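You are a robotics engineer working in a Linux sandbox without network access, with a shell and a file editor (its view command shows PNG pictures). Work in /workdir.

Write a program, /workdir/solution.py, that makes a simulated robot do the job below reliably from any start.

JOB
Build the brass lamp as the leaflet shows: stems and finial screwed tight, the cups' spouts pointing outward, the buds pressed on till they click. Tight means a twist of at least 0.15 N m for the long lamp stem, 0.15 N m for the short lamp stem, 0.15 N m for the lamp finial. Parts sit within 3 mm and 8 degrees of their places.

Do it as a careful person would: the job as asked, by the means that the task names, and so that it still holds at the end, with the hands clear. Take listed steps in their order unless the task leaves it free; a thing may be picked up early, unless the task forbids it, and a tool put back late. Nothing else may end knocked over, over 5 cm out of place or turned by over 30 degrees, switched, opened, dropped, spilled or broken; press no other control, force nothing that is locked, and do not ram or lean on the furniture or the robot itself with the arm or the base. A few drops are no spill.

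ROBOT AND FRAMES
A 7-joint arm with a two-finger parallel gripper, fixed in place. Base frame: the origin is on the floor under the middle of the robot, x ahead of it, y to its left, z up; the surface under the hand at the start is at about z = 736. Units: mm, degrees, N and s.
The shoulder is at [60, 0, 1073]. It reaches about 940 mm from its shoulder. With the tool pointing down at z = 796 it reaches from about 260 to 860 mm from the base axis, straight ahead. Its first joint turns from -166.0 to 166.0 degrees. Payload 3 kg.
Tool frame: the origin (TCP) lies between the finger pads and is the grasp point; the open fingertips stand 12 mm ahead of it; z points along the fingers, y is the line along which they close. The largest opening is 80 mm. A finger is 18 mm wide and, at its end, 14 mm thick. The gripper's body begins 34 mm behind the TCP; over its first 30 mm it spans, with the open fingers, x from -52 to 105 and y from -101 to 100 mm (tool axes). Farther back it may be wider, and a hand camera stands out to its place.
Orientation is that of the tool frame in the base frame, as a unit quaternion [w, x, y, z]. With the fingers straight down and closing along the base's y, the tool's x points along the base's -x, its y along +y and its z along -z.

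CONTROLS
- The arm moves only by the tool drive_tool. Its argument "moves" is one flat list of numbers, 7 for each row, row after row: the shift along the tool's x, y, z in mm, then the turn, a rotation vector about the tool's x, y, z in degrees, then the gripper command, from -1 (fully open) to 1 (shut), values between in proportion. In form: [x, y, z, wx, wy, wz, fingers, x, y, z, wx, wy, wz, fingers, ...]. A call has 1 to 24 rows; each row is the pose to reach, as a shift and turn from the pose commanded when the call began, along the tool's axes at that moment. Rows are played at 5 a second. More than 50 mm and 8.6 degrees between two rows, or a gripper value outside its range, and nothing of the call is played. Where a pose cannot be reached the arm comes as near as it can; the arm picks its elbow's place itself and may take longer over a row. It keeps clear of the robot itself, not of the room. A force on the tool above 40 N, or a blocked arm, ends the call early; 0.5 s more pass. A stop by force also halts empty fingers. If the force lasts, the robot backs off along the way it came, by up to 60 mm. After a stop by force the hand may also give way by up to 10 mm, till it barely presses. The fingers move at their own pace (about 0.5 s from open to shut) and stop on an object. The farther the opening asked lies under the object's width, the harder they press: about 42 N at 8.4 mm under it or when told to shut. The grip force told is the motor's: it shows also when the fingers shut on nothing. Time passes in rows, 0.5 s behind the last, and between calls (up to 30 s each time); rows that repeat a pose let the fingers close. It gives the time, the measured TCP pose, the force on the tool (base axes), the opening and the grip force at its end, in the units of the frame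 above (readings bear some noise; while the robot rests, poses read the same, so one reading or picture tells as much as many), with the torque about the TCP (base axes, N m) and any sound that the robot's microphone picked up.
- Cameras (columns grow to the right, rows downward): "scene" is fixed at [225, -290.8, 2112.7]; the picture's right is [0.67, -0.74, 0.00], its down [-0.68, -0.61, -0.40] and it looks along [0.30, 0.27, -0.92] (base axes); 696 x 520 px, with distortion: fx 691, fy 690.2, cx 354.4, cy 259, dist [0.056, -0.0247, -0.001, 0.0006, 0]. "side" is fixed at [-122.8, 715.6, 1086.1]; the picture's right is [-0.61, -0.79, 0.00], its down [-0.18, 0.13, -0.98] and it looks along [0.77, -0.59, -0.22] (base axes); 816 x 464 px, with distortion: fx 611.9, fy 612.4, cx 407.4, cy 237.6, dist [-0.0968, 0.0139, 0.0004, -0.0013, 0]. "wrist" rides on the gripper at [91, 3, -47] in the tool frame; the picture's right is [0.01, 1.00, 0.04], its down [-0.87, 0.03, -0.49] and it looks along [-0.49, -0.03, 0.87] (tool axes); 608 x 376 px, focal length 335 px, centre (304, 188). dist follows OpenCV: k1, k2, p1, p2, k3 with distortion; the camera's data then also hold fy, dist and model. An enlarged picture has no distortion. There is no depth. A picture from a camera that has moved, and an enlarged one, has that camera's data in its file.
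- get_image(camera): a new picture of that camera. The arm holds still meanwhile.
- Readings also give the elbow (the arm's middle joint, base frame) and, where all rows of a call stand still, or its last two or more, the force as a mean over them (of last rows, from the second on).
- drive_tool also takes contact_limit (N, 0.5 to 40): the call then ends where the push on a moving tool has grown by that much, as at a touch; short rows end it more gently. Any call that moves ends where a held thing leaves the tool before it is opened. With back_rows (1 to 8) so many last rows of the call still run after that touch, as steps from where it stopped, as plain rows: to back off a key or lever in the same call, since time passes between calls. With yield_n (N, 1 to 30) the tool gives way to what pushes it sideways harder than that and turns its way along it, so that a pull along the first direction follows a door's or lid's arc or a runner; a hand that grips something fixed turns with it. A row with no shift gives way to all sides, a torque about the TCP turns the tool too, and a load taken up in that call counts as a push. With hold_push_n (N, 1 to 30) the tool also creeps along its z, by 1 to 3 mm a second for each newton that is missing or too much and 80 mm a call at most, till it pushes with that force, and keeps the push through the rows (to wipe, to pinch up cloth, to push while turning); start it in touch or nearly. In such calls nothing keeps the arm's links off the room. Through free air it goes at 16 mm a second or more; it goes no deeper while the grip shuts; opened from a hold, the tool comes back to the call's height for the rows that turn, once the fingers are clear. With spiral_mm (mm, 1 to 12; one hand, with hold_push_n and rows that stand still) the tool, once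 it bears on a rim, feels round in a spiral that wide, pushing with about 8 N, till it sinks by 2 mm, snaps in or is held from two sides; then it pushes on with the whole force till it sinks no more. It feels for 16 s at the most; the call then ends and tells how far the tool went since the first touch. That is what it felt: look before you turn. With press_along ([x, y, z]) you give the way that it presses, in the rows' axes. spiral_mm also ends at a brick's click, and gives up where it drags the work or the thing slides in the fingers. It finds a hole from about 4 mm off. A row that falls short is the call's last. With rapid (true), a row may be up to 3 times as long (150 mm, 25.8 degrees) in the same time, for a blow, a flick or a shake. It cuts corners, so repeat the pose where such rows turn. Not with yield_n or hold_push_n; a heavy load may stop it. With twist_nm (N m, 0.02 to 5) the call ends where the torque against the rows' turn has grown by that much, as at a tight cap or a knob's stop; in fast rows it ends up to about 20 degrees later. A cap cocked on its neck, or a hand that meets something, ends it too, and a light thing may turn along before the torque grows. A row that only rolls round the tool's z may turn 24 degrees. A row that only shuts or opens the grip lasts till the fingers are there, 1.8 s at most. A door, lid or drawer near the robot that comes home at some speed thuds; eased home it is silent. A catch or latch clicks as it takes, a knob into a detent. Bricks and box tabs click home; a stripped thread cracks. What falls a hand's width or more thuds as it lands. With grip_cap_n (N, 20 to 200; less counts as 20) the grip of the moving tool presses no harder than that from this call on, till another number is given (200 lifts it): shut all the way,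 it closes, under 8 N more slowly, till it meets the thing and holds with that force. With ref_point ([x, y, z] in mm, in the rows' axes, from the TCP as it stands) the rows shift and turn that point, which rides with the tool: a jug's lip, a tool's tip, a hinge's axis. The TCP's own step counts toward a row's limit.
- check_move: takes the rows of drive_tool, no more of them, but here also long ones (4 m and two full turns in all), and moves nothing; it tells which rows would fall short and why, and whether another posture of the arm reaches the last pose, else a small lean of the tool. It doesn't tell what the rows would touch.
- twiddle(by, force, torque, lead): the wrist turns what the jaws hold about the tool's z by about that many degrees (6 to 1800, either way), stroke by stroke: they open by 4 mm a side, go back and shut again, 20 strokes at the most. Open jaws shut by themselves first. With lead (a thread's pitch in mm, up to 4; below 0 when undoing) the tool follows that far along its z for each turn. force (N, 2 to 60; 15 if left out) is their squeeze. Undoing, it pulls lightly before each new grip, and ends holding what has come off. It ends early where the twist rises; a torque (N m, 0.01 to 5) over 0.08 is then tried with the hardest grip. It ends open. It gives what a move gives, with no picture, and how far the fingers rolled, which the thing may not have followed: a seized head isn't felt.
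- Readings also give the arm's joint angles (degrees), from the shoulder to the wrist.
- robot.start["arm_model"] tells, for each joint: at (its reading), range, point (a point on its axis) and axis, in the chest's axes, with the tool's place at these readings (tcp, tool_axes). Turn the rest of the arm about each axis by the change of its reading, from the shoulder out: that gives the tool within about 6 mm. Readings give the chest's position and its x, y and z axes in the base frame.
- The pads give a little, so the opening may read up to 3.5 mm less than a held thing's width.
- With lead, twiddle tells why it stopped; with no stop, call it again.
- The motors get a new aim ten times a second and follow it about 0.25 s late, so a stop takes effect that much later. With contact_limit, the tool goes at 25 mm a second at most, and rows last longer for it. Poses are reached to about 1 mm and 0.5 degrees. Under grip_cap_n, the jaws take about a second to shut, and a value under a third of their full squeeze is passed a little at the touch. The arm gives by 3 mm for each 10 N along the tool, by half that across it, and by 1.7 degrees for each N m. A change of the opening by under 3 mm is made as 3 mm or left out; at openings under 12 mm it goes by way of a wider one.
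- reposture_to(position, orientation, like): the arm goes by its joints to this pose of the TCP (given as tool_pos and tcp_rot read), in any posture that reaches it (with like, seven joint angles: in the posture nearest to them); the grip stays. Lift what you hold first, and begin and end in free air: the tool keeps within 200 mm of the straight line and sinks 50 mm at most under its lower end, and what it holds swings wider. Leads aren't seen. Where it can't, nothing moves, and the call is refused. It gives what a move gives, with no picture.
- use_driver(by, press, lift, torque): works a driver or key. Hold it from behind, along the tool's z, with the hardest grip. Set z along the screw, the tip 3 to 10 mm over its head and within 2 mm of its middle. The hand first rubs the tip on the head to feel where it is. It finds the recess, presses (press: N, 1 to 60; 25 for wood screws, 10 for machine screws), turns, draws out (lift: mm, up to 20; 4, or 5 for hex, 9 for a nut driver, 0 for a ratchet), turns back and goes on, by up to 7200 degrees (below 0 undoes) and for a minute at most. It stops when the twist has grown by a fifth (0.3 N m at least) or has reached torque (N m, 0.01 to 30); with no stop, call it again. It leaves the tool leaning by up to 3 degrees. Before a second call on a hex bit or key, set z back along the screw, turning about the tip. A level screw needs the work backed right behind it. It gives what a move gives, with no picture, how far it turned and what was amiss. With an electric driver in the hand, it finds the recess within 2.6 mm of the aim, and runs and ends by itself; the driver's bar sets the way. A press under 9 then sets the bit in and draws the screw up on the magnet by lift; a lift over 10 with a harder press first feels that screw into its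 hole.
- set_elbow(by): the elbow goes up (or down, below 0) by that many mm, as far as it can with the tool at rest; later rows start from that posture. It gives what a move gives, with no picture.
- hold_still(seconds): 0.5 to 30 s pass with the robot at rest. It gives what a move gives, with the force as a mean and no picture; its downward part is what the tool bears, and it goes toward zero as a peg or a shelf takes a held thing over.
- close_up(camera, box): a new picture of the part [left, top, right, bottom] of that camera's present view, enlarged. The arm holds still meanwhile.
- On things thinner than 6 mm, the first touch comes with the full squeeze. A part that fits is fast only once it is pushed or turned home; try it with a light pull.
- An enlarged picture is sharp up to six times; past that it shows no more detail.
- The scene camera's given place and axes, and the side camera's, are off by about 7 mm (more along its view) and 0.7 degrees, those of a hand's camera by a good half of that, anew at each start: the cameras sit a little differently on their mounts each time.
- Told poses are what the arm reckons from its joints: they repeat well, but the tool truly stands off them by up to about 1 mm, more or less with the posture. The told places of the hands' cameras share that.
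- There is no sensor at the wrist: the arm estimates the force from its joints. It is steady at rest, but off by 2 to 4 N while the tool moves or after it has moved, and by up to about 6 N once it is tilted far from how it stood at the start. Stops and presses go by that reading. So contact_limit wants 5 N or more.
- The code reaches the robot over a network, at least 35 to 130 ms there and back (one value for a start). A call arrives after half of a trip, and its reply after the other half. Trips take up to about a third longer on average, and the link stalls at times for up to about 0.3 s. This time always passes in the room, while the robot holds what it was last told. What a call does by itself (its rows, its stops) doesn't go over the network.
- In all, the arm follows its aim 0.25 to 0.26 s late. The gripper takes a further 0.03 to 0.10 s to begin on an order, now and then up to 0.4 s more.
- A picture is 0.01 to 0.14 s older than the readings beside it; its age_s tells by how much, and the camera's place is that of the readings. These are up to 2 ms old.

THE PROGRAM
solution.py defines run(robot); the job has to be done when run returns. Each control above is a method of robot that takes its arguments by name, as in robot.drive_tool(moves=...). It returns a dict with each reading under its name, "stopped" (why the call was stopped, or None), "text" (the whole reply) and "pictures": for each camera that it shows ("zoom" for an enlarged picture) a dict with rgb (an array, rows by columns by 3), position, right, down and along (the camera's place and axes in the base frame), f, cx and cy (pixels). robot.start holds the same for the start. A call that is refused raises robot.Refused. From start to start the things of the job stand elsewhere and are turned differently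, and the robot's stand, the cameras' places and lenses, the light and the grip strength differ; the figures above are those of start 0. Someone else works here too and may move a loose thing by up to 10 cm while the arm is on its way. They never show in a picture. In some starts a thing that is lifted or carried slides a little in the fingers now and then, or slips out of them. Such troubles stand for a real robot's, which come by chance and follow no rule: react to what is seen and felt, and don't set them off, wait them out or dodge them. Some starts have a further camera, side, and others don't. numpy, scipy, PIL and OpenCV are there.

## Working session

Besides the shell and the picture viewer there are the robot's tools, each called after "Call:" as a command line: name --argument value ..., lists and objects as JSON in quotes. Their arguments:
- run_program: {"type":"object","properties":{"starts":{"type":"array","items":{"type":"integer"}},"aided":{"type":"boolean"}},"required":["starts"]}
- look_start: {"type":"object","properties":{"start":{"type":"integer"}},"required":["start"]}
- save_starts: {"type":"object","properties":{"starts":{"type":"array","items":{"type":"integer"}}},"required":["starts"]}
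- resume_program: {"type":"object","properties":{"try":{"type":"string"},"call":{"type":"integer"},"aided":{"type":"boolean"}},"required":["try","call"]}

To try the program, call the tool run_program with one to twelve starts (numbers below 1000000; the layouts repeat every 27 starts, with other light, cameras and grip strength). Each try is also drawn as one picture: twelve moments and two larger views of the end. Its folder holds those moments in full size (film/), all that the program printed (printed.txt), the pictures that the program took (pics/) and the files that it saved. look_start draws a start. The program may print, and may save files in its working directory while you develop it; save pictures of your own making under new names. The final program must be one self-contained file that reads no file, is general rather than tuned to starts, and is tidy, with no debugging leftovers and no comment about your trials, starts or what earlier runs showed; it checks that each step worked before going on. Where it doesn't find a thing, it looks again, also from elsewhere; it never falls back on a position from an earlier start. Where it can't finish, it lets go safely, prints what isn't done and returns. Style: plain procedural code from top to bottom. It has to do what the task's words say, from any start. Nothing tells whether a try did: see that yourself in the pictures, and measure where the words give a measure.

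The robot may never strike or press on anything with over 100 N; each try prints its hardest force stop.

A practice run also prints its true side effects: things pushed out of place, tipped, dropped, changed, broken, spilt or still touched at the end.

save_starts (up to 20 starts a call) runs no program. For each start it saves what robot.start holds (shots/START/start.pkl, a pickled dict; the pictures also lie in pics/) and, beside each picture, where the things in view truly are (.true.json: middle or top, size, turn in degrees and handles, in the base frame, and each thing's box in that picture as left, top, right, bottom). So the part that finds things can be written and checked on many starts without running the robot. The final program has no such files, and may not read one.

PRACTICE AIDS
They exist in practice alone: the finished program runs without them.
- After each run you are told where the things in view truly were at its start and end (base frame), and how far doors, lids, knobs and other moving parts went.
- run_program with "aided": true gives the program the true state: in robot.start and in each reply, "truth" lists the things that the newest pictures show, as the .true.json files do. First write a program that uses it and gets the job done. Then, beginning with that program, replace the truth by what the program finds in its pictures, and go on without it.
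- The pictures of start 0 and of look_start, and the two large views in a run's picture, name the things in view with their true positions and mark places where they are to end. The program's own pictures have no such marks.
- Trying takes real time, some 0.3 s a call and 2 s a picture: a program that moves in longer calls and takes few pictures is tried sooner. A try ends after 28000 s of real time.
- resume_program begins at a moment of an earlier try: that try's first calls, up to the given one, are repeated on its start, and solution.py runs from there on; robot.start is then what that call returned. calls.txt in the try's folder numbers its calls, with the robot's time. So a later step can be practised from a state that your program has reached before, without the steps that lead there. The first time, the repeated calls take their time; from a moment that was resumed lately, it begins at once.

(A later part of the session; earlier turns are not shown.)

```bash
cd /workdir && cat src/f_build.py
```

```text
# ---------------------------------------------------------------- handling parts

def look_round(p, R, centre):
    """Takes stock round a place from two poses behind a tool pose, and ends at the nearer one."""
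    draw_map()
    views = []
    for aside in ((0, 60, 0), (0, -60, 0), (50, 0, -30), (0, 0, -50)):
        far = way_out(p, R) + R @ aside
        if arm_fits(far, R)[1][0] and hand_fits(far, R, skin(finger_blocks(80), 10), 6):
            travel(far, R)
            views.append(look())
            line(way_out(p, R), R)
            break
    else:
        travel(way_out(p, R), R)
    views.append(look())
    line(p - 60 * R[:, 2], R, step=25)
    views.append(look())
    known = len(S["parts"])
    puzzles = take_stock(views, centre, 75)
    S["stale"] |= len(S["parts"]) < known
    if any(apart(place, centre) < 60 for place in puzzles):
        raise RuntimeError("something has come to lie in the hand's way")


def close_in(part, grasp):
    """Measures a part from where the hand is to take it, until the views and the grasp planned from them agree."""
    for attempt in range(3):
        S["jaws"], S["goal"] = max(grasp["jaws"], 60), grasp
        former, middle = grasp, middle_of(part)
        look_round(grasp["p"], grasp["R"], middle)
        if all(other is not part for other in S["parts"]):
            raise RuntimeError(f"the {part['kind']} isn't where it was")
        grasp, shift = plan_grasp(part, like=former), middle_of(part) - middle
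        #D log("PICK", part["kind"], part["p"], f"tilt {tilt_of(part['R']):.0f} score {part['score']:.2f}", grasp and {k: v for k, v in grasp.items() if k != "R"}, grasp and 180 - tilt_of(grasp["R"]))
        if grasp and angle_between(former["R"], grasp["R"]) < 15:
            return grasp
        if (attempt or not grasp) and np.linalg.norm(shift) < 2.5:
            #D log("NOTE carried over", shift.round(1))
            return dict(former, p=former["p"] + shift)
        if not grasp:
            break
    raise RuntimeError(f"no grasp suits the {part['kind']}")


def pick_up(part, grasp):
    """Takes a part and lifts it."""
    p, R = grasp["p"], grasp["R"]
    S["jaws"], S["goal"] = grasp["jaws"], grasp
    line(p - 50 * R[:, 2], R, rest=1)
    if feel_to(p, R) and np.linalg.norm(S["p"] - p) > 2:
        raise RuntimeError(f"the fingers met something on their way to the {part['kind']}")
    held = moved(part, -S["R"].T @ S["p"], S["R"].T)
    set_jaws(0)
    if S["opening"] < 8:
        raise RuntimeError(f"the fingers missed the {part['kind']}")
    held["p"][1] = (part["p"] - p) @ R[:, 1]
    S["held"] = dict(held, taken=(p, R))
    forget(part)
    play([(p + rise * UP, R) for rise in (3, 8)] + rows_between((p + 15 * UP, R), (way_out(p, R), R), 25))
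    S["goal"] = None


def swung(view):
    """The held part, swung between the pads to where it covers the most brass in a view."""
    parts = [moved(S["held"], S["p"], S["R"] @ turn("y", angle)) for angle in range(-90, 91, 5)]
    return max(parts, key=lambda part: coverage(part, [view]))


def view_of_held(sides):
    """An enlarged view of the held part. Further pictures from beside the hand's place blot out brass behind it."""
    p, R = S["aim"]
    places = [p + 25 * UP + side * R[:, 1] for side in sides]
    views = []
    for place in [q for q in places if arm_fits(q, R)[1][0] and hand_fits(q, R, points_of(S["held"]), 6)] + [p]:
        if sides:
            line(place, R, step=25)
        views.append(dict(look(points_of(in_hand()), 20), held=[]))
    hide(views, everything_but(None))
    return dict(views[-1], **{key: np.minimum.reduce([view[key] for view in views]) for key in ("level", "hidden")})


def fit_held(view):
    """The held part as a view shows it. It is taken to have turned or swung only where a mere slide suits far worse."""
    before, axes = in_hand(), np.kron(np.eye(2), S["R"])
    best = dict(before, score=0.4)
    for start, turning, gain in ((before, [1e4, 1e4, 1e4], 1.3), (before, [30, 0.3, 0.05], 1.18),
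                                 (swung(view), [30, 0.3, 0.05], 1.33)):
        hold = axes @ np.diag([0.1, 1e-4, 1e-4] + turning) @ axes.T
        part = fitted(start, [view], hold, (8, 6, 4, 3, 2, 1.5, 1))
        #D log("HOLD", before["kind"], S["R"].T @ (middle_of(part) - middle_of(before)), S["R"].T @ Rotation.from_matrix(part["R"] @ before["R"].T).as_rotvec(degrees=True), f"{agreement(before, [view]):.2f} -> {part['score']:.2f}", "taken" * int(part["score"] > best["score"] * gain))
        if part["score"] > best["score"] * gain:
            best = part
    return best


def check_hold():
    """Measures how the part sits in the fingers, and tells whether that is still much as it was taken."""
    for sides in ((), (45, -45)):
        now = fit_held(view_of_held(sides))
        steady = np.linalg.norm(now["p"] - in_hand()["p"]) < 6 and tilt_of(in_hand()["R"].T @ now["R"]) < 4
        if steady and now["score"] > 0.7:
            break
    S["held"] = moved(now, -S["R"].T @ S["p"], S["R"].T)
    return steady


def spot_is_free(spot):
    view = look()
    hide([view], everything_but(None))
    return all(apart(patch["place"], spot) > 35 + patch["size"] / 2 for patch in patches(view))


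def set_down():
    """Sets the held part down on a free spot and sees how it rests."""
    for _ in range(3):
        S["goal"] = option = plan_set_down()
        p, R = option["p"], option["R"]
        draw_map()
        travel(p + 70 * UP, R)
        if check_hold():
            if spot_is_free(option["spot"]):
                break
            S["failed"].append(option)
    part = dict(as_left(option), left=S["held"].get("left", []) + [R])
    #D log("SET DOWN", part["kind"], {k: v for k, v in option.items() if k != "R"}, "lean", 180 - tilt_of(R), "tilt", tilt_of(R @ S["held"]["R"]))
    if not feel_to(p + 12 * UP, R):
        feel_to(p - 30 * UP, R, step=2)
    #D log("   touch", S["p"] - p)
    if abs(S["p"][2] - p[2]) > 12 and not S["upset"]:
        raise RuntimeError(f"the {part['kind']} didn't come down on the table")
    S["goal"] = None
    let_go(option["jaws"])
    S["parts"].append(part)
    line(S["aim"][0] + 15 * UP, step=8)
    line(way_out(p, R), R, step=25)
    look_round(p, R, middle_of(part))


def let_go(opening):
    S["held"] = None
    set_jaws(opening)


# ---------------------------------------------------------------- building

def check_lamp(views, spins=(0,)):
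    """Measures where the lamp stands and how it is turned."""
    hide(views, S["parts"])
    lamp = best_spin(S["lamp"], views, spins)
    p = np.append(lamp["p"][:2], S["table"])
    p, R = fit(SHAPES["lamp"], p, lamp["R"], views, RESTING, (8, 6, 4, 3, 2, 1.5, 1.5))
    lamp = dict(lamp, p=p, R=R if len(S["built"]) > STEPS.index("branch") else S["lamp"]["R"])
    #D log("LAMP", p, p - S["lamp"]["p"], f"turn {wrap(heading(lamp['R'][:, 0]) - heading(S['lamp']['R'][:, 0])):.1f} score {agreement(lamp, views):.2f}")
    if agreement(lamp, views) < 0.5:
        raise RuntimeError("the lamp doesn't stand as it did")
    S["lamp"] = lamp


def look_from_above():
    draw_map()
    top = S["lamp"]["p"] + min(points_of(S["lamp"])[:, 2].max() - S["table"], 140) * UP
    views = [view for pitch, around in ((5, -80), (22, 0), (5, 85)) for view in go_and_look(top, pitch, 230, around)]
    if not views:
        raise RuntimeError("the lamp is out of reach")
    return views


def relocate_lamp():
    """Finds the lamp anew, in case it has been moved."""
    draw_map()
    views = [view for around in (-20, 20) for view in go_and_look(S["lamp"]["p"] + 60 * UP, 38, 400, around)]
    if not find_lamp(views) and not find_lamp(overview()):
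        raise RuntimeError("the lamp isn't to be seen")
    check_lamp(look_from_above(), range(-8, 9, 4))


def free_stud():
    """The heights of the root and the tip of what stands free of the lamp's topmost stud."""
    return next(SEATS[kind] for kind in STEPS[len(S["built"]):] if kind not in ("cup", "bud"))


def portable():
    """Whether enough of that stud stands free for the pads to bear the lamp's weight."""
    return np.ptp(free_stud()) > 25


def stud_grip(lamp):
    return grip_pose(lamp["p"] + (free_stud()[1] - 22) * UP, np.eye(3), bearing(lamp["p"]) + 180, 0)


def move_lamp():
    """Carries the lamp by its topmost stud, low over the table, to a place where it suits the work better."""
    spot, lift = plan_lamp_move()
    #D log("NOTE move lamp", (spot - S["lamp"]["p"]).round(), lift)
    S["jaws"] = 80
    check_lamp(look_from_above())
    lamp = dict(S["lamp"], p=spot, R=turn("z", bearing(spot) - bearing(S["lamp"]["p"])) @ S["lamp"]["R"])
    (p, R), (there, turned) = stud_grip(S["lamp"]), stud_grip(lamp)
    S["jaws"] = 24
    travel(p + 60 * UP, R)
    if feel_to(p, R) and S["p"][2] > p[2] + 2:
        raise RuntimeError("the fingers met something over the lamp")
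    set_jaws(0)
    S["checked"] = 0
    weight = -line(p + lift * UP, R, step=3, rest=6)["ft_force"][2]
    if weight < 12 or feel_to(there + lift * UP, turned):
        feel_to(np.append(S["p"][:2], p[2]), step=2)
        raise RuntimeError("the lamp didn't come along")
    S["lamp"] = lamp
    feel_to(there - 3 * UP, step=1.5)
    set_jaws(24)
    line(there + 70 * UP, step=20)
    check_lamp(look_from_above(), range(-8, 9, 4))


def over_seat(place):
    return in_hand()["p"][2] - on_lamp(place)["p"][2]


def withstands_pull():
    """Whether a light pull leaves the held part where it is."""
    height = S["p"][2]
    line(S["p"] + 2.5 * UP)
    return feel_to(S["p"] + 15 * UP, step=1.5) and S["p"][2] < height + 4


def slip_on(place):
    """Lowers the held part over its stud or pin, feeling for the hole if it stays high, and starts its thread."""
    kind = place["kind"]
    seat, tip = SEATS[kind]
    p, R = mount_pose(place, S["held"])
    if not feel_to(p + (tip - seat + 3) * UP, R, step=4):
        feel_to(p - 5 * UP, R, step=2)
    #D log("SLIP ON", kind, f"{over_seat(place):.1f}", S["R"].T @ (S["p"] - p))
    for width, limit in ((3, 3), (5, max(3, LEAD * THREADS.get(kind, 0) + 1.5))):
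        if limit < over_seat(place) < tip - seat + 4:
            play([S["aim"]], rest=4, hold_push_n=9, spiral_mm=width, press_along=(-S["R"][2]).tolist())
            #D log("SPIRAL", kind, f"{over_seat(place):.1f}", S["R"].T @ (S["p"] - p))
    if kind in THREADS:
        turned = mount_pose(dict(place, R=turn("z", -60) @ place["R"]), S["held"])
        line(S["p"] + turned[0] - p, turned[1], hold_push_n=8)
    if over_seat(place) > 3 and not (kind in FASTENED and withstands_pull()):
        raise RuntimeError(f"the {kind} didn't go on")


def clicked():
    return "snap" in S["heard"] or "click" in S["heard"]


def press_home(place):
    """Presses a bud, harder each time, till it clicks: first in the grip, then with a fingertip on its point."""
    for force in (13, 18):
        if not clicked():
            play([S["aim"]], rest=6, hold_push_n=force)
    #D log("PRESSED", f"{over_seat(place):.1f}", S["heard"])
    let_go(27)
    if not clicked():
        point = on_lamp(place)["p"] + 33 * UP + 6 * S["R"][:, 1]
        line(S["aim"][0] + 45 * UP)
        set_jaws(0)
        line(point + 12 * UP)
        feel_to(point - 2 * UP, step=2)
        for force in (20, 25, 30):
            if not clicked():
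                play([S["aim"]], rest=6, hold_push_n=force)
    return clicked()


def screw_tight(kind):
    """Turns a threaded part down, and tells whether it came tight. A stop before the thread's end doesn't count."""
    play([S["aim"]], rest=5, hold_push_n=3)
    S["held"], rolled = None, 0
    #D log("CAUGHT", kind, yaws())
    for _ in range(6):
        reply = note(S["robot"].twiddle(by=1800, torque=0.25, lead=LEAD))
        rolled += reply["fingers rolled"]
        if S["opening"] < 8:
            raise RuntimeError(f"the {kind} came off its stud")
        if "torque" in (reply["stopped"] or "") and rolled > 360 * THREADS[kind] - 220:
            note(S["robot"].twiddle(by=20, force=60, torque=0.35, lead=LEAD))
            return True
    return False


def record(built):
    S["built"], S["target"] = built, None
    SHAPES["lamp"] = SHAPES["foot"] + [piece for place in built for piece in pieces_of(place)]


def make_fast(place):
    """Slips the held part on, screws or presses it home if it is of such a kind, and leaves it."""
    kind, S["heard"] = place["kind"], ""
    slip_on(place)
    place = dict(place, held=S["held"], fast=True)
    if kind in THREADS:
        place["fast"] = screw_tight(kind)
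        let_go(44)
    elif kind == "bud":
        place["fast"] = press_home(place)
    else:
        let_go(S["opening"] + 14)
    record(S["built"] + [place])
    line(S["aim"][0] + 70 * UP, step=20)


def mount():
    """Puts the held part on the lamp. Keeps hold of it if it has shifted in the fingers."""
    draw_map()
    places = mountings(S["held"])
    if not places:
        return
    place, kind = places[0], S["held"]["kind"]
    S["target"] = dict(place, held=S["held"])
    seat, tip = SEATS[kind]
    p, R = mount_pose(place, S["held"])
    above = p + (tip - seat + 75) * UP
    beside = [above + side * R[:, 1] for side in (120, -120) if kind in ("cup", "bud")]
    travel(min((q for q in beside if arm_fits(q, R)[1][0]), key=lambda q: apart(q, S["p"]), default=above), R)
    if not check_hold():
        return
    line(above, R)
    views = [look()]
    check_lamp(views)
    p, R = mount_pose(place, S["held"])
    line(p + (tip - seat + 50) * UP, R, step=25)
    if feel_to(p + (tip - seat + 12) * UP, R):
        raise RuntimeError(f"the {kind} met something over the lamp")
    check_lamp(views + [look()])
    make_fast(place)


def take_hold(place):
    """Shuts the fingers on a loose part on the lamp, as it was held before, and tells whether they found it there."""
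    kind = place["kind"]
    width = UPRIGHT_GRIPS[kind][1]
    p, R = mount_pose(place, place["held"])
    S["jaws"] = width + 12
    travel(p + 80 * UP, R)
    check_lamp([look()])
    p, R = mount_pose(place, place["held"])
    if feel_to(p + (5 if kind in FASTENED else 1) * UP, R):
        return False
    set_jaws(0)
    #D log("NOTE take hold", kind, S["opening"])
    return abs(S["opening"] - width) < 5


def leave_it():
    let_go(min(S["opening"] + 12, 80))
    line(S["aim"][0] + 70 * UP, step=20)


def reclaim(place):
    """Feels for a lost part at the place that it was bound for, and makes it fast if it has come to sit there."""
    S["target"] = None
    if take_hold(place):
        S["held"], S["target"] = place["held"], place
        make_fast(place)
    else:
        leave_it()


def measure_twists():
    """Measures from above by how much the cups and the bowl are turned amiss."""
    S["jaws"] = 80
    views = look_from_above()
    check_lamp(views, range(-36, 36, 4))
    for place in S["built"]:
        kind, others = place["kind"], [other for other in S["built"] if other is not place]
        if kind in ("cup", "bowl"):
            hide(views, S["parts"] + [on_lamp(other) for other in others] + [dict(S["lamp"], kind="foot")])
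            measure = coverage if kind == "cup" else agreement
            part = best_spin(on_lamp(place), views, range(0, PERIODS[kind], 6), measure)
            R = fit(SHAPES[kind], part["p"], part["R"], views, RESTING, (3, 2, 1.5, 1.5))[1]
            place["twist"] = wrap(heading(R[:, 0]) - heading(on_lamp(place)["R"][:, 0]), PERIODS[kind])
            #D log("   TWIST", kind, f"{place['twist']:.1f} cover {coverage(part, views):.0f}")
            if kind == "cup" and coverage(part, views) < 0:
                record(others)
                raise RuntimeError("a cup isn't on its arm")


def turn_back(place):
    """Turns a cup or the bowl back by its twist."""
    if take_hold(place):
        p, R = mount_pose(dict(place, R=turn("z", -np.clip(place["twist"], -25, 25)) @ place["R"]), place["held"])
        line(p + UP, R, rest=1)
    leave_it()


def true_up():
    """Checks the lamp, and rights the cups and the bowl for as long as nothing above them is in the hand's way."""
    last = S["built"][-1]["kind"]
    for attempt in range(3):
        measure_twists()
        crooked = [place for place in S["built"] if place["kind"] == {"bud": "cup"}.get(last, last)
                   and abs(place.get("twist", 0)) > 3 + attempt]
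        if not crooked or attempt == 2:
            break
        for place in crooked:
            turn_back(place)
    S["checked"] = len(S["built"])


def get_clear():
    """Backs the hand out after a mishap."""
    if not S["held"] or S["opening"] < 8:
        let_go(min(S["opening"] + 6, 80))
    if S["p"][2] < S["table"] + 270:
        feel_to(S["p"] + (70 * UP if S["held"] else 10 * UP - 60 * S["R"][:, 2]))


def begin(robot):
    S.update(robot=robot, heard="", held=None, jaws=80, table=740.0, lamp=None, parts=[], goal=None, failed=[],
             checked=0, leeway=LEEWAY, stale=True, upset=False, calibrated=False)
    S.update({name: blank() for name in ("floor", "blue", "pegs", "leaflets", "off mats")})
    record([])
    note(robot.start)
    #D if dev_begin(robot): return
    learn_arm(robot.start)
    learn_camera(robot.start["pictures"]["wrist"])
    glimpse_mats(robot.start["pictures"]["scene"])


def recover():
    """After a mishap: frees the hand, finds the lamp again, and sets down what is still held or feels for it."""
    get_clear()
    if S["calibrated"]:
        relocate_lamp()
    if S["held"]:
        set_down()
    elif S["target"]:
        reclaim(S["target"])
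    S["upset"], S["stale"] = False, True


def make_room():
    """For parts that are due but can't be taken: they are looked for anew, and the hand may go farther past the mats.

    If that hasn't helped and they lie close to the lamp, the lamp has to go aside.
    """
    due = due_parts()
    shut_in = any(apart(middle_of(part), S["lamp"]["p"]) < LAMP_ROOM - 15 for part in due)
    if shut_in and S["leeway"] > LEEWAY and portable():
        move_lamp()
    for part in due:
        forget(part)
    S["leeway"] += 50
    raise RuntimeError(f"the hand couldn't get at the {due[0]['kind']}")


def advance():
    """Does the next thing: checks a finished step, or takes a part and mounts it or sets it down ready for that."""
    if S["upset"]:
        recover()
    done = len(S["built"])
    if done != S["checked"] and STEPS[done - 1] not in STEPS[done:]:
        #D checkpoint()
        return true_up()
    if S["stale"]:
        survey()
    #D checkpoint()
    if reach_of(S["lamp"]["p"]) > 710 and portable():
        return move_lamp()
    if done <= STEPS.index("branch"):
        S["lamp"]["R"] = turn("z", bearing(S["lamp"]["p"]) + 9)
    plan = choose_part()
    if not plan:
        return make_room()
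    part, grasp = plan[0], close_in(*plan)
    pick_up(part, grasp)
    if part["kind"] == STEPS[done] and not grasp["regrasps"]:
        mount()
    if S["held"]:
        set_down()


def withdraw():
    """Leaves the hand empty and away from the lamp."""
    if S["upset"]:
        get_clear()
    draw_map()
    if S["held"]:
        p, R = S["held"]["taken"]
        travel(p + 60 * UP, R)
        feel_to(p - 10 * UP, R, step=3)
        let_go(S["opening"] + 9)
        line(way_out(p, R), R, step=20)
    travel(*rest_pose())


def shortcomings():
    left = [f"a {kind} isn't mounted" for kind in STEPS[len(S["built"]):]]
    left += [f"a {place['kind']} may not be fast" for place in S["built"] if not place["fast"]]
    return left + [f"a {place['kind']} is turned amiss" for place in S["built"]
                   if abs(place.get("twist", 0) + BOWL_DRAG * (place["kind"] == "bowl")) > 8]


def run(robot):
    begin(robot)
    patience = PATIENCE
    while S["checked"] < len(STEPS) and patience > 0:
        done = len(S["built"])
        try:
            advance()
        except (RuntimeError, robot.Refused) as mishap:
            print("Trying again:", mishap)
            #D log("MISHAP", mishap, [f.name for f in traceback.extract_tb(mishap.__traceback__)][2:])
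            S["failed"] += [S["goal"]] if S["goal"] else []
            S["upset"], S["goal"] = True, None
        patience = PATIENCE if len(S["built"]) > done else patience - (3 if S["upset"] else 1)
        #D if S["robot"].t > CAP: break
    try:
        withdraw()
    except (RuntimeError, robot.Refused) as mishap:
        print("The hand stays where it is:", mishap)
    print("Not done: " + "; ".join(shortcomings()) if shortcomings() else "The lamp is built.")
    #D dev_end()
```

```bash
cd /workdir && cat src/d_find.py
```

```text
# ---------------------------------------------------------------- finding things

def blueness(rgb):
    soft = cv2.GaussianBlur(np.asarray(rgb, np.float32), (0, 0), 0.8)
    return np.log((soft[..., 2] + 4) / (soft[..., 0] + 4))


def glimpse_mats(picture):
    """Notes where the scene camera shows the blue mats, and between which directions, right and left."""
    view = {"eye": np.array(picture["position"], float), "f": picture["f"],
            "axes": np.column_stack([picture["right"], picture["down"], picture["along"]]),
            "centre": np.array([picture["cx"], picture["cy"]])}
    blue = blueness(picture["rgb"])
    mask = cv2.erode((blue > np.median(blue) + 0.5).astype(np.uint8), disc(3))
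    points = onto_plane(view, np.argwhere(mask)[:, ::-1], S["table"])
    points = points[(reach_of(points) > 330) & (reach_of(points) < 950)]
    if len(points) < 100:
        points = np.array([table_point(bearing(S["p"]) + azimuth, 600) for azimuth in range(-25, 26)])
    S["bearings"] = np.percentile(bearing(points), [2, 98])
    set_bounds(points[(bearing(points) > S["bearings"][0]) & (bearing(points) < S["bearings"][1])])


def from_above(view, image, height):
    """An image of a view, laid on the map as if it showed the level at this height over the table."""
    origin = np.append(S["shoulder"][:2] - GRID / 2 * CELL, S["table"] + height)
    lens = np.array([[view["f"], 0, view["centre"][0]], [0, view["f"], view["centre"][1]], [0, 0, 1]])
    homography = lens @ view["axes"].T @ np.column_stack([[CELL, 0, 0], [0, CELL, 0], origin - view["eye"]])
    return cv2.warpPerspective(image.astype(np.float32), homography, (GRID, GRID),
                               flags=cv2.INTER_LINEAR | cv2.WARP_INVERSE_MAP)


def find_mats(views):
    """Maps the mats, and the pegs that stand on them, as far as the views show them."""
    seen, blue, marked = np.zeros((3, GRID, GRID), np.float32)
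    for view in views:
        bare = 1 - (cv2.dilate((view["level"] > 0).astype(np.uint8), disc(2)) | view["fingers"])
        mat = (blueness(view["rgb"]) > S["mat tone"]).astype(np.uint8)
        weight = from_above(view, bare, MAT_HEIGHT) * from_above(view, bare, 0) * view["axes"][2, 2] ** 4
        seen += weight
        blue += weight * np.minimum(from_above(view, mat, MAT_HEIGHT), from_above(view, mat, 0))
        light = view["rgb"][..., 2]
        contrast = np.abs(cv2.GaussianBlur(light, (0, 0), 1) / (cv2.medianBlur(light, 15) + 0.1) - 1)
        marked += weight * from_above(view, contrast * cv2.erode(mat * bare, disc(3)), MAT_HEIGHT + 3)
    fresh = seen > 0.1
    S["blue"][fresh] = (blue > 0.6 * seen)[fresh]
    S["pegs"][fresh] = (marked > 0.07 * seen + 0.03)[fresh]
    S["floor"] = blank()
    solid = cv2.morphologyEx(S["blue"], cv2.MORPH_OPEN, disc(3))
    for edge in cv2.findContours(solid, cv2.RETR_EXTERNAL, cv2.CHAIN_APPROX_SIMPLE)[0]:
        if cv2.contourArea(edge) * CELL ** 2 > 15000 and np.linalg.norm(edge.mean((0, 1)) - GRID / 2) * CELL < 900:
            cv2.fillConvexPoly(S["floor"], np.round(cv2.boxPoints(cv2.minAreaRect(edge))).astype(np.int32), MAT_HEIGHT)
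    mats = np.vstack([cell_places(S["floor"]), points_of(S["lamp"])])
    S["off mats"] = distance_to(stamped([mats]))
    set_bounds(mats)


def raised_points(views):
    """Points above the table, from features that neighbouring views share."""
    sift = cv2.SIFT_create(contrastThreshold=0.012)
    features = []
    for view in views:
        grey = cv2.normalize(cv2.cvtColor(view["rgb"], cv2.COLOR_RGB2GRAY), None, 0, 255, cv2.NORM_MINMAX)
        keys, codes = sift.detectAndCompute(grey, 1 - cv2.dilate(view["fingers"], disc(6)))
        if len(keys) > 1:
            rays = rays_of(view, np.array([key.pt for key in keys]))
            features.append((view["eye"], unit(rays), codes))
    points = [np.zeros((0, 3))]
    for (eye, rays, codes), (other_eye, other_rays, other_codes) in zip(features, features[1:]):
        matches = cv2.BFMatcher(crossCheck=True).match(codes, other_codes)
        a, b = rays[[m.queryIdx for m in matches]], other_rays[[m.trainIdx for m in matches]]
        across = np.cross(a, b)
        distance = (np.cross(other_eye - eye, b) * across).sum(1) / (across ** 2).sum(1)
        meet = (np.abs(unit(across) @ (other_eye - eye)) < 3) & (distance > 200) & (distance < 1000)
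        points.append((eye + a * distance[:, None])[meet])
    points = np.vstack(points)
    return points[points[:, 2] > S["table"] + 20]


def steep_sheet(points):
    """Which of the points make up the largest unbroken steep plane among them."""
    trios = points[np.random.default_rng(0).integers(len(points), size=(3000, 3))]
    normals = unit(np.cross(trios[:, 1] - trios[:, 0], trios[:, 2] - trios[:, 0]) + 1e-9)
    on_plane = np.abs(normals @ points.T - (normals * trios[:, 0]).sum(1, keepdims=True)) < 8
    members = np.flatnonzero(on_plane[np.argmax(on_plane.sum(1) * (np.abs(normals[:, 2]) < 0.75))])
    gaps = np.linalg.norm(points[members, None] - points[members], axis=2)
    dense = (gaps < 50).sum(1) > 5
    groups = connected_components((gaps < 95) & dense & dense[:, None])[1]
    return members[groups == np.bincount(groups).argmax()]


def find_leaflets(views):
    """Maps the leaflets that lean behind and beside the mats."""
    points = raised_points(views)
    slices = []
    #D S["dbg"] = []
    while len(points) > 40:
        members = steep_sheet(points)
        sheet, points = points[members], np.delete(points, members, 0)
        if len(sheet) < 40:
            break
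        middle = sheet.mean(0)
        normal = np.linalg.svd(sheet - middle, full_matrices=False)[2][2]
        normal *= np.sign(normal @ (S["shoulder"] - middle))
        along = unit(np.cross(UP, normal))
        slope = np.cross(normal, along) / np.cross(normal, along)[2]
        spread = (sheet - middle) @ along
        edge = middle + np.outer([spread.min() - 30, spread.max() + 30], along) + slope * (S["table"] - middle[2])
        behind = edge + 250 * np.cross(UP, along)
        #D S["dbg"].append((len(sheet), round(np.degrees(np.arcsin(normal[2]))), round(np.ptp(spread)), round(sheet[:, 2].max() - S["table"])))
        top = np.percentile(sheet[:, 2], 95) - S["table"]
        if np.ptp(spread) > 120 and top > 120 and 0.15 < normal[2] < 0.75:
            slices += [np.vstack([edge + z * slope + 6 * UP, behind]) for z in np.arange(0, top + 100, 6)]
    S["leaflets"] = stamped(slices)


def resting_turns(kind):
    """Lists of the ways in which a part may rest: one list for each side that it can rest on."""
    sweep, step = {"branch": (72, 6), "bowl": (72, 18), "cup": (360, 30)}.get(kind, (1, 1))
    if kind == "lamp" and len(S["built"]) > STEPS.index("branch"):
        return [[turn("z", yaw) @ S["lamp"]["R"] for yaw in range(-33, 36, 6)]]
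    lying = [[turn("ZYZ", [yaw, tilt, 180]) for yaw in range(0, 360, 15)] for tilt in LYING.get(kind, ())]
    upright = [turn("z", yaw) for yaw in range(0, sweep, step)]
    leaning = [turn("ZYZ", [side, 18, -side]) @ R for side in range(0, 360, 60) for R in upright]
    return [upright] + lying + [leaning] * (kind in ("dish", "bowl", "cup"))


def patches(view):
    """Pixel boxes and areas (mm2) of the brass that nothing accounts for, and their places on the table."""
    mask = cv2.morphologyEx((view["level"] > 0) & (1 - view["hidden"]), cv2.MORPH_OPEN, disc(1))
    found = []
    for x, y, w, h, area in cv2.connectedComponentsWithStats(mask)[2][1:]:
        pixel = np.array([x + w / 2, y + h / 2])
        place = onto_plane(view, pixel, S["table"] + 13)
        scale = (place - view["eye"]) @ view["axes"][:, 2] / view["f"]
        size = max(w, h) * scale
        if area > 30 and area * scale ** 2 > 90 and size < 500 and reach_of(place) < 1000:
            if at_cells(S["leaflets"], place) < 25 and at_cells(S["off mats"], place) < S["search"]:
                found.append({"view": view, "pixel": pixel, "place": place, "scale": scale, "size": size,
                              "area": area * scale ** 2, "whole": shows(view, place, 0.4 * size + 2)})
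    return found


def guesses(patch, kinds):
    """Parts whose silhouettes resemble a patch of brass, the likeliest first."""
    view = patch["view"]
    grain = max(0.7, patch["size"] / 70)
    zoom, side = patch["scale"] / grain, int((1.5 * patch["size"] + 24) / grain)
    offset = side / 2 - zoom * patch["pixel"]
    evidence = np.sign(view["level"]) * (1 - view["hidden"])
    evidence = cv2.warpAffine(evidence, np.column_stack([zoom * np.eye(2), offset]), (side, side))
    window = dict(view, f=view["f"] * zoom, centre=zoom * view["centre"] + offset, level=evidence)
    found = []
    for kind in kinds:
        for turns in resting_turns(kind):
            tried = []
            for R in turns:
                part = {"kind": kind, "p": np.zeros(3), "R": R}
                part["p"][2] = S["table"] + at_cells(S["floor"], patch["place"]) - points_of(part)[:, 2].min()
                middle = middle_of(part)
                part["p"] += onto_plane(view, patch["pixel"], middle[2]) - middle
                pixels = project(view, points_of(part))
                part["p"] += middle_of(part) - onto_plane(view, (pixels.min(0) + pixels.max(0)) / 2, middle[2])
                mask = silhouette(window, SHAPES[kind], part["p"], R)
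                if not 0.25 < mask.sum() * grain ** 2 / patch["area"] < 2.2:
                    break
                outer = cv2.dilate(mask, disc(3)) - mask
                inner = mask - cv2.erode(mask, disc(3))
                template = (mask / mask.sum() + inner / max(inner.sum(), 1)) / 4 - outer / max(outer.sum(), 1) / 2
                x, y, w, h = cv2.boundingRect(outer | mask)
                scores = cv2.matchTemplate(evidence, template[y:y + h, x:x + w].astype(np.float32), cv2.TM_CCORR)
                _, score, _, corner = cv2.minMaxLoc(scores)
                middle = middle_of(part)
                part["p"] += onto_plane(window, project(window, middle) + corner - (x, y), middle[2]) - middle
                tried.append(dict(part, score=score))
            tried.sort(key=lambda part: -part["score"])
            found += tried[:1] + [part for part in tried if angle_between(part["R"], tried[0]["R"]) > 100][:1]
    return sorted(found, key=lambda part: -part["score"])


def floors_under(part):
    """The heights of the ground near a part's middle: two at the edge of a mat."""
    return S["table"] + np.unique(at_cells(S["floor"], middle_of(part) + ring(8, 0, 8))).astype(float)


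def likely_rests(part):
    """Ways to rest on level ground that may be mistaken for how a part lies."""
    kind, R = part["kind"], part["R"]
    if kind == "bud":
        turns = [np.eye(3)] + [turn("ZY", [heading(R[:, 2]) + yaw, tilt])
                               for yaw in (0, 90, 180, 270) for tilt in LYING[kind]]
    else:
        turns = [tipping(R, tilt) @ R for tilt in (0, 180) if abs(tilt_of(R) - tilt) < (40 if kind == "cup" else 12)]
        turns += [level @ turn("x", 180) for level in turns if kind == "cup"]
    for R, floor in product(turns, floors_under(part)):
        p = part["p"] + middle_of(part) - middle_of(dict(part, R=R))
        yield dict(part, p=p + (floor - points_of(dict(part, p=p, R=R))[:, 2].min()) * UP, R=R)


def fitted(part, views, hold, reaches=(6, 4, 3, 3, 2, 2, 1.5)):
    p, R = fit(SHAPES[part["kind"]], part["p"], part["R"], views, hold, reaches)
    return dict(part, p=p, R=R, score=agreement(dict(part, p=p, R=R), views))


def refit(part, views):
    """The part as the views show it, level on the table or a mat if that suits them, with its score."""
    free = fitted(part, views, FREE)
    rests = [fitted(rest, views, RESTING, (6, 4, 3, 2, 1.5)) for rest in likely_rests(free)]
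    return max(rests + [free], key=lambda part: credible(part) + part["score"] - 0.1 * (part is free))


def best_views(point, views):
    showing = [view for view in views if shows(view, point, 5)]
    return sorted(showing, key=lambda view: np.linalg.norm(point - view["eye"]) / view["f"])[:5]


def best_spin(part, views, spins, measure=agreement):
    """The part, turned about its axis by that one of the angles which suits the views best."""
    return max((dict(part, R=part["R"] @ turn("z", spin)) for spin in spins), key=lambda spun: measure(spun, views))


def take_stock(views, centre, radius):
    """Brings the list of loose parts up to date round a place. Gives the places of brass that it can't make out."""
    for part in [part for part in S["parts"] if apart(middle_of(part), centre) < radius]:
        showing = best_views(middle_of(part), views)
        hide(showing, everything_but(part))
        if not covered(part, showing):
            part.update(refit(part, showing))
            if not credible(part):
                #D log("forget", part["kind"], part["p"], f"tilt {tilt_of(part['R']):.0f} score {part['score']:.2f}")
                forget(part)
    hide(views, everything_but(None))
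    waiting = [patch for view in views for patch in patches(view)
               if apart(patch["place"], centre) < radius and confirmed(patch, views)]
    waiting.sort(key=lambda patch: (not patch["whole"], patch["scale"] / patch["size"]))
    puzzles = []
    for patch in waiting:
        showing = best_views(patch["place"], views)
        hide(showing + [patch["view"]], everything_but(None))
        for rest in patches(patch["view"]):
            tries = sum(apart(place, rest["place"]) < 25 for place in puzzles)
            if apart(rest["place"], patch["place"]) > patch["size"] / 2 or tries > 2:
                continue
            part = recognise(rest, showing)
            if part:
                S["parts"].append(part)
            else:
                puzzles.append(rest["place"])
    return thinned([place for place in puzzles
                    if all(apart(points_of(part), place).min() > 15 for part in everything_but(None))], 50)


def recognise(patch, views):
    """The part that a patch of brass shows, if at least two views bear it out."""
    likely = guesses(patch, sorted(set(STEPS[len(S["built"]):])))
    found = [refit(part, views) for part in likely[:5] if part["score"] > max(0.45, likely[0]["score"] - 0.13)]
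    found = [refit(best_spin(part, views, range(0, 360, 10)), views) if part["kind"] == "cup" else part
             for part in found]
    #D log("  recognise", patch["place"].round(), [(p["kind"], round(tilt_of(p["R"])), round(float(p["score"]), 2)) for p in found], len(views))
    return max((part for part in found if credible(part) and not covered(part, views)),
               key=lambda part: part["score"], default=None)


def credible(part):
    """Whether a part suits its views and lies on the table or a mat, neither floating nor sunk in."""
    points = points_of(part)
    heights = points[:, 2] - S["table"] - at_cells(S["floor"], points[:, None] + ring(8, 0, 4)).min(1)
    return part["score"] > 0.62 and -4 < heights.min() < 14 and reach_of(part["p"]) < 1000


def confirmed(patch, views):
    """Whether most views of its place show brass there."""
    votes = []
    for view in best_views(patch["place"], views):
        x, y = project(view, patch["place"]).astype(int)
        r = int((6 + patch["size"] / 4) * view["f"] / np.linalg.norm(patch["place"] - view["eye"]))
        window = np.s_[max(y - r, 0):y + r + 1, max(x - r, 0):x + r + 1]
        if not view["fingers"][y, x]:
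            votes.append(((view["level"][window] > 0) & (view["hidden"][window] == 0)).mean() > 0.08)
    return len(votes) > 0 and np.mean(votes) > 0.55


def covered(part, views):
    """Whether fewer than two views show the better half of a part."""
    masks = [silhouette(view, SHAPES[part["kind"]], part["p"], part["R"]) for view in views]
    return sum(2 * int((mask & view["hidden"]).sum()) < mask.sum() for mask, view in zip(masks, views)) < 2


def everything_but(part):
    return [other for other in S["parts"] + [S["lamp"]] if other and other is not part]


def forget(part):
    S["parts"] = [other for other in S["parts"] if other is not part]


def find_lamp(views):
    """Looks for the lamp, as far as it is built, anywhere in the views."""
    hide(views, [])
    large = sorted((patch for view in views for patch in patches(view) if patch["area"] > 7000),
                   key=lambda patch: (not patch["whole"], patch["scale"]))
    likely = [part for patch in large[:8] for part in guesses(patch, ["lamp"])[:1]]
    best = max(likely, key=lambda part: part["score"], default=None)
    if not best or best["score"] < 0.45:
        return False
    p, R = fit(SHAPES["lamp"], best["p"], best["R"], best_views(best["p"], views), UPRIGHT, (16, 12, 8, 6, 4, 3))
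    S["lamp"] = dict(best, p=p, R=R)
    return True


def go_and_look(target, pitch, distance, around=0, points=None):
    """Looks at a place from a direction, from farther off where need be. Gives a list of one view or none."""
    R = hand_down(bearing(target) + 180 + around, tilt_of(S["mount"][1]) - pitch)
    for extra in (0, 45, 90):
        p = aim(target, R, distance + extra)
        hand = placed(np.vstack([HAND, *finger_blocks(80, 0)]), p, R)
        if arm_fits(p, R)[1][0] and headroom(hand, 21) > 25 and way_to(p, R):
            travel(p, R)
            return [look(points, 15)]
    return []


def look_over(targets):
    """Views of some places on the table, the nearest place first: from the robot's side, or else from the lamp's."""
    targets, views, last = list(targets), [], S["p"]
    while targets:
        last = targets.pop(int(np.argmin([np.linalg.norm(target - last) for target in targets])))
        pitch = np.interp(reach_of(last), [400, 590, 750, 900], [5, 20, 33, 50])
        outward = wrap(heading(last - S["lamp"]["p"]) - bearing(last))
        views += go_and_look(last, pitch, 300) or go_and_look(last, max(pitch, 38), 300, outward)
    return views


def lookouts(nearest, farthest):
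    """Places, a picture's overlap apart, that lie so far off the mats and what is between them."""
    targets = np.array([table_point(azimuth, reach) for reach in (300, 420, 580, 740, 880)
                        for azimuth in bearing(S["lamp"]["p"]) + np.degrees(np.arange(-4.5, 5) * 160 / reach)])
    off = at_cells(S["off mats"], targets) + 70 * (np.abs(reach_of(targets) - 580) > 200)
    return targets[(off >= nearest) & (off < farthest)]


def overview():
    """Views across the table from the robot's side: a far row and a near row."""
    azimuths = np.linspace(S["bearings"][0] + 10, S["bearings"][1] - 10, 6)
    if abs(bearing(S["p"]) - azimuths[0]) > abs(bearing(S["p"]) - azimuths[-1]):
        azimuths = azimuths[::-1]
    far = [view for azimuth in azimuths for view in go_and_look(table_point(azimuth, 730), 52, 490)]
    return far + [view for azimuth in azimuths[-2:0:-1] for view in go_and_look(table_point(azimuth, 560), 32, 430)]


def feel_table():
    """The table's height, from the touch of a fingertip on the foot's stud."""
    R = hand_down(bearing(S["lamp"]["p"]) + 180)
    rise = SEATS["dish"][1] + 12.2
    p = S["lamp"]["p"] + rise * UP + 6 * R[:, 1]
    S["jaws"] = 0
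    travel(p + 50 * UP, R)
    touched = not feel_to(p + 11 * UP, R) and feel_to(p - 11 * UP, R, step=1)
    height = S["p"][2] - rise
    S["jaws"] = 80
    line(p + 70 * UP, R, step=25)
    #D log("TOUCHED", touched, f"{height:.1f} seen {S['lamp']['p'][2]:.1f}")
    if not touched:
        raise RuntimeError("the foot isn't where it was seen")
    return height


def calibrate():
    """Learns the table's height, and the hand camera's true place from views all round the foot."""
    lamp, views = S["lamp"], []
    for around, pitch, distance, aside in ((0, 38, 360, 170), (-75, 33, 220, 100), (0, 4, 240, -100), (0, 30, 178, 0),
                                           (80, 15, 230, -100), (160, 30, 178, 0), (80, 35, 240, 100)):
        target = lamp["p"] + aside * toward(bearing(lamp["p"]) + around + 90)
        views += go_and_look(target, pitch, distance, around + bearing(lamp["p"]) - bearing(target), points_of(lamp))
    if len(views) < 4:
        raise RuntimeError("the hand can't look round the foot")
    reaches = (12, 10, 8, 6, 4, 3, 2, 1.5, 1.5)
    lamp["p"] = fit(SHAPES["foot"], lamp["p"], lamp["R"], views, UPRIGHT, reaches, camera_too=True)[0]
    #D log("calibrated", lamp["p"], S["fix"][:3], np.degrees(S["fix"][3:]), np.array([agreement(lamp, [view]) for view in views]))
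    if min(agreement(lamp, [view]) for view in views) < 0.5:
        raise RuntimeError("the views of the foot disagree")
    draw_map()
    S["table"] = lamp["p"][2] = feel_table()
    lamp["p"] = fit(SHAPES["foot"], lamp["p"], lamp["R"], views, STANDING, reaches, camera_too=True)[0]
    #D log("calibrated again", lamp["p"], S["fix"][:3], np.degrees(S["fix"][3:]), np.array([agreement(lamp, [view]) for view in views]))
    S["calibrated"] = True


def missing():
    """The kinds of part of which too few are known."""
    known = [part["kind"] for part in S["parts"] + S["built"]]
    return [kind for kind in SEATS if known.count(kind) < STEPS.count(kind)]


def find_bearings():
    """The first look at the table: finds the foot and the leaflets, and calibrates the camera. Gives its views."""
    S["fix"] = np.zeros(6)
    views = overview()
    find_leaflets(views)
    if not find_lamp(views):
        S["bearings"] = S["bearings"] + [-8, 8]
        raise RuntimeError("the lamp's foot isn't to be seen")
    draw_map()
    calibrate()
    for view in views:
        place_view(view)
    find_leaflets(views)
    tones = np.concatenate([blueness(view["rgb"])[(view["level"] < 0) & (view["fingers"] == 0)] for view in views[-4:]])
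    S["mat tone"] = np.percentile(tones, [35, 95]).mean()
    find_mats(views)
    return views


def survey():
    """Finds the mats and the loose parts, looking farther and closer while any is missing."""
    S["jaws"], S["search"] = 80, 170
    draw_map()
    views = [] if S["calibrated"] else find_bearings()
    views += look_over(lookouts(0, 70))
    find_mats(views)
    settle_stock(views)
    if missing():
        S["search"] = 400
        settle_stock(views + look_over(lookouts(70, 260)) + overview())
    set_bounds(cell_places(S["off mats"] == 0))
    S["stale"] = False
    #D log("STOCK", missing(), *[f"\n   {p['kind']} {p['p']} r={reach_of(p['p']):.0f} tilt={tilt_of(p['R']):.0f} {p['score']:.2f}" for p in S["parts"]])


def settle_stock(views):
    """Takes stock of the whole table, and has a closer look at what stays unclear."""
    puzzles = take_stock(views, S["shoulder"], np.inf)
    #D log("puzzles", puzzles)
    for place in sorted(puzzles, key=lambda place: at_cells(S["off mats"], place))[:6]:
        if missing():
            draw_map()
            pitch = np.interp(reach_of(place), [400, 750, 900], [15, 33, 50])
            closer = [view for around in (-35, 0, 35)
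                      for view in go_and_look(place, pitch + abs(around) / 4, 230, around)]
            take_stock(closer, place, 70)
```

```bash
cd /workdir && cat dev/devlib.py dev/none.py dev/ed.py; grep -n "" runs/037_start218/calls.txt | sed -n '1,3p;700,705p' | cut -c1-200; cat runs/037_start218/printed.txt | head
```

```text
# ======== development only
import pickle, time, traceback
_LOG = open("log.txt", "w", buffering=1)
np.set_printoptions(precision=2, suppress=True, linewidth=200, legacy="1.25")
CAP = 3000
def log(*a):
    print(*a, file=_LOG)
class _Spy:
    def __init__(s, robot): s._r = robot; s.start = robot.start; s.Refused = robot.Refused; s.n = globals().get("CALL0", 0); s.truth = robot.start.get("truth"); s.t = 0
    def __getattr__(s, name):
        def call(**kw):
            a = {k: v for k, v in kw.items() if k != "moves"}
            if "moves" in kw: a["n"] = len(kw["moves"]) // 7; a["to"] = [round(v, 1) for v in kw["moves"][-7:]]
            try: r = getattr(s._r, name)(**kw)
            except s._r.Refused as e:
                log("   REFUSED", name, a, e); raise
            s.n += 1; s.t = r.get("clock", s.t)
            if r.get("stopped"): r = dict(r, stopped=r["stopped"].replace("the force on the tool changed by as much as was asked; the commanded pose now lies on the row's line, as far along as","TOUCH"))
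            if "box" in a: a["box"] = [int(v) for v in a["box"]]
            if "truth" in r: s.truth = r["truth"]
            skip = ("text", "pictures", "chest position", "chest axes", "elbow", "truth", "tcp_rot", "joints allow a turn about the tool's z of", "taken")
            short = {"tool_pos": "p", "ft_force": "F", "mean force": "mF", "wrist_torque": "T", "opening": "op", "grasp_force": "gf", "joint angles": "q", "clock": "t"}
            log(f"  #{s.n} {name}", " ".join(f"{k}={v}" for k, v in a.items()).replace(", ", ","), "->", " ".join(f"{short.get(k, k)}={[int(x) for x in v] if k == 'joint angles' else v}" for k, v in r.items() if k not in skip and v is not None and "of its own" not in k and not k.startswith("stopped in")).replace(", ", ","))
            return r
        return call
NAMES = {"lamp foot": "foot", "round drip dish": "dish", "five-armed lamp branch": "branch", "five-lipped oil bowl": "bowl", "spouted oil cup": "cup", "long lamp stem": "long stem", "short lamp stem": "short stem", "lamp finial": "finial", "lamp bud": "bud"}
def truth(kind, cam=None):
    if cam: S["robot"].get_image(camera=cam)
    t = S["robot"].truth
    t = t["things"] if isinstance(t, dict) else t
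    return [(x["centre"], x["yaw"], x["tilt"], x["foot_top_z"], {k: v for k, v in x.items() if k not in ("name", "centre", "size", "yaw", "tilt", "foot_top_z", "box")}) for x in t if NAMES.get(x["name"]) == kind]
def yaws():
    return [(truth(k) or [[0, None]])[0][1] for k in ("foot", "dish", "long stem", "branch", "short stem", "bowl", "finial")] if S["robot"].truth else ""
def side(P, size=120):
    c = S["sidecam"]; d = np.asarray(P, float) - c["position"]; z = d @ c["along"]
    u = np.array([d @ c["right"], d @ c["down"]]) / z * c["f"] + [c["cx"], c["cy"]]; h = size / 2 / z * c["f"]
    S["robot"].close_up(camera="side", box=np.clip([u[0] - h, u[1] - h, u[0] + h, u[1] + h], 0, [816, 464, 816, 464]).tolist())
import zlib
def dev_begin(robot):
    S["robot"] = _Spy(robot)
    if "STATE" in globals():
        S.update(pickle.loads(zlib.decompress(STATE))); S["failed"] = [x for x in S["failed"] if isinstance(x, dict)]; note(robot.start)
        SHAPES["lamp"] = SHAPES["foot"] + [x for p in S["built"] for x in pieces_of(p)]
        S["off mats"] = distance_to(stamped([np.vstack([cell_places(S["floor"]), points_of(S["lamp"])])])); set_bounds(cell_places(S["off mats"] == 0))
        return True
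    S["sidecam"] = {k: v for k, v in robot.start["pictures"].get("side", {}).items() if k != "rgb"}
def checkpoint():
    n = S["robot"].n
    open(f"state_{n}.pkl", "wb").write(zlib.compress(pickle.dumps({k: v for k, v in S.items() if k not in ("robot", "map", "off mats", "beyond")}))); log("CHECKPOINT", n, "built", len(S["built"]), f"cpu {time.process_time():.0f}")
def dev_end():
    if S["sidecam"] and S["lamp"]: side(S["lamp"]["p"] + 130 * UP, 300)

def sub(f,a,b):
    p='/workdir/'+f; t=open(p).read(); assert t.count(a)==1,(f,t.count(a),a[:60]); open(p,'w').write(t.replace(a,b))
def func(f,name,new):
    import re
    p='/workdir/'+f; t=open(p).read()
    m=re.search(r'(?ms)^def '+name+r'\(.*?(?=\n\n\n\S|\n?\Z)',t); assert m,name
    open(p,'w').write(t[:m.start()]+new.strip('\n')+t[m.end():] if new.strip() else t[:m.start()]+t[m.end()+3:])
A,B,C,D,E,F=['src/'+n+'.py' for n in 'a_head b_arm c_see d_find e_plan f_build'.split()]
1:1 2.3 s drive_tool
2:2 2.4 s get_image
3:3 4.2 s drive_tool
700:700 1287.7 s get_image
701:701 1289.9 s drive_tool
702:702 1289.9 s get_image
703:703 1292.1 s drive_tool
704:704 1293.0 s set_elbow
705:705 1293.9 s drive_tool
Trying again: the cup left the fingers
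Trying again: the bud left the fingers
Trying again: the fingers missed the bud
Trying again: the bud left the fingers
Trying again: the hand couldn't get at the bud
Trying again: the hand couldn't get at the bud
Trying again: the hand couldn't get at the bud
Trying again: the hand couldn't get at the bud
Trying again: the hand couldn't get at the bud
Trying again: the hand couldn't get at the bud
```

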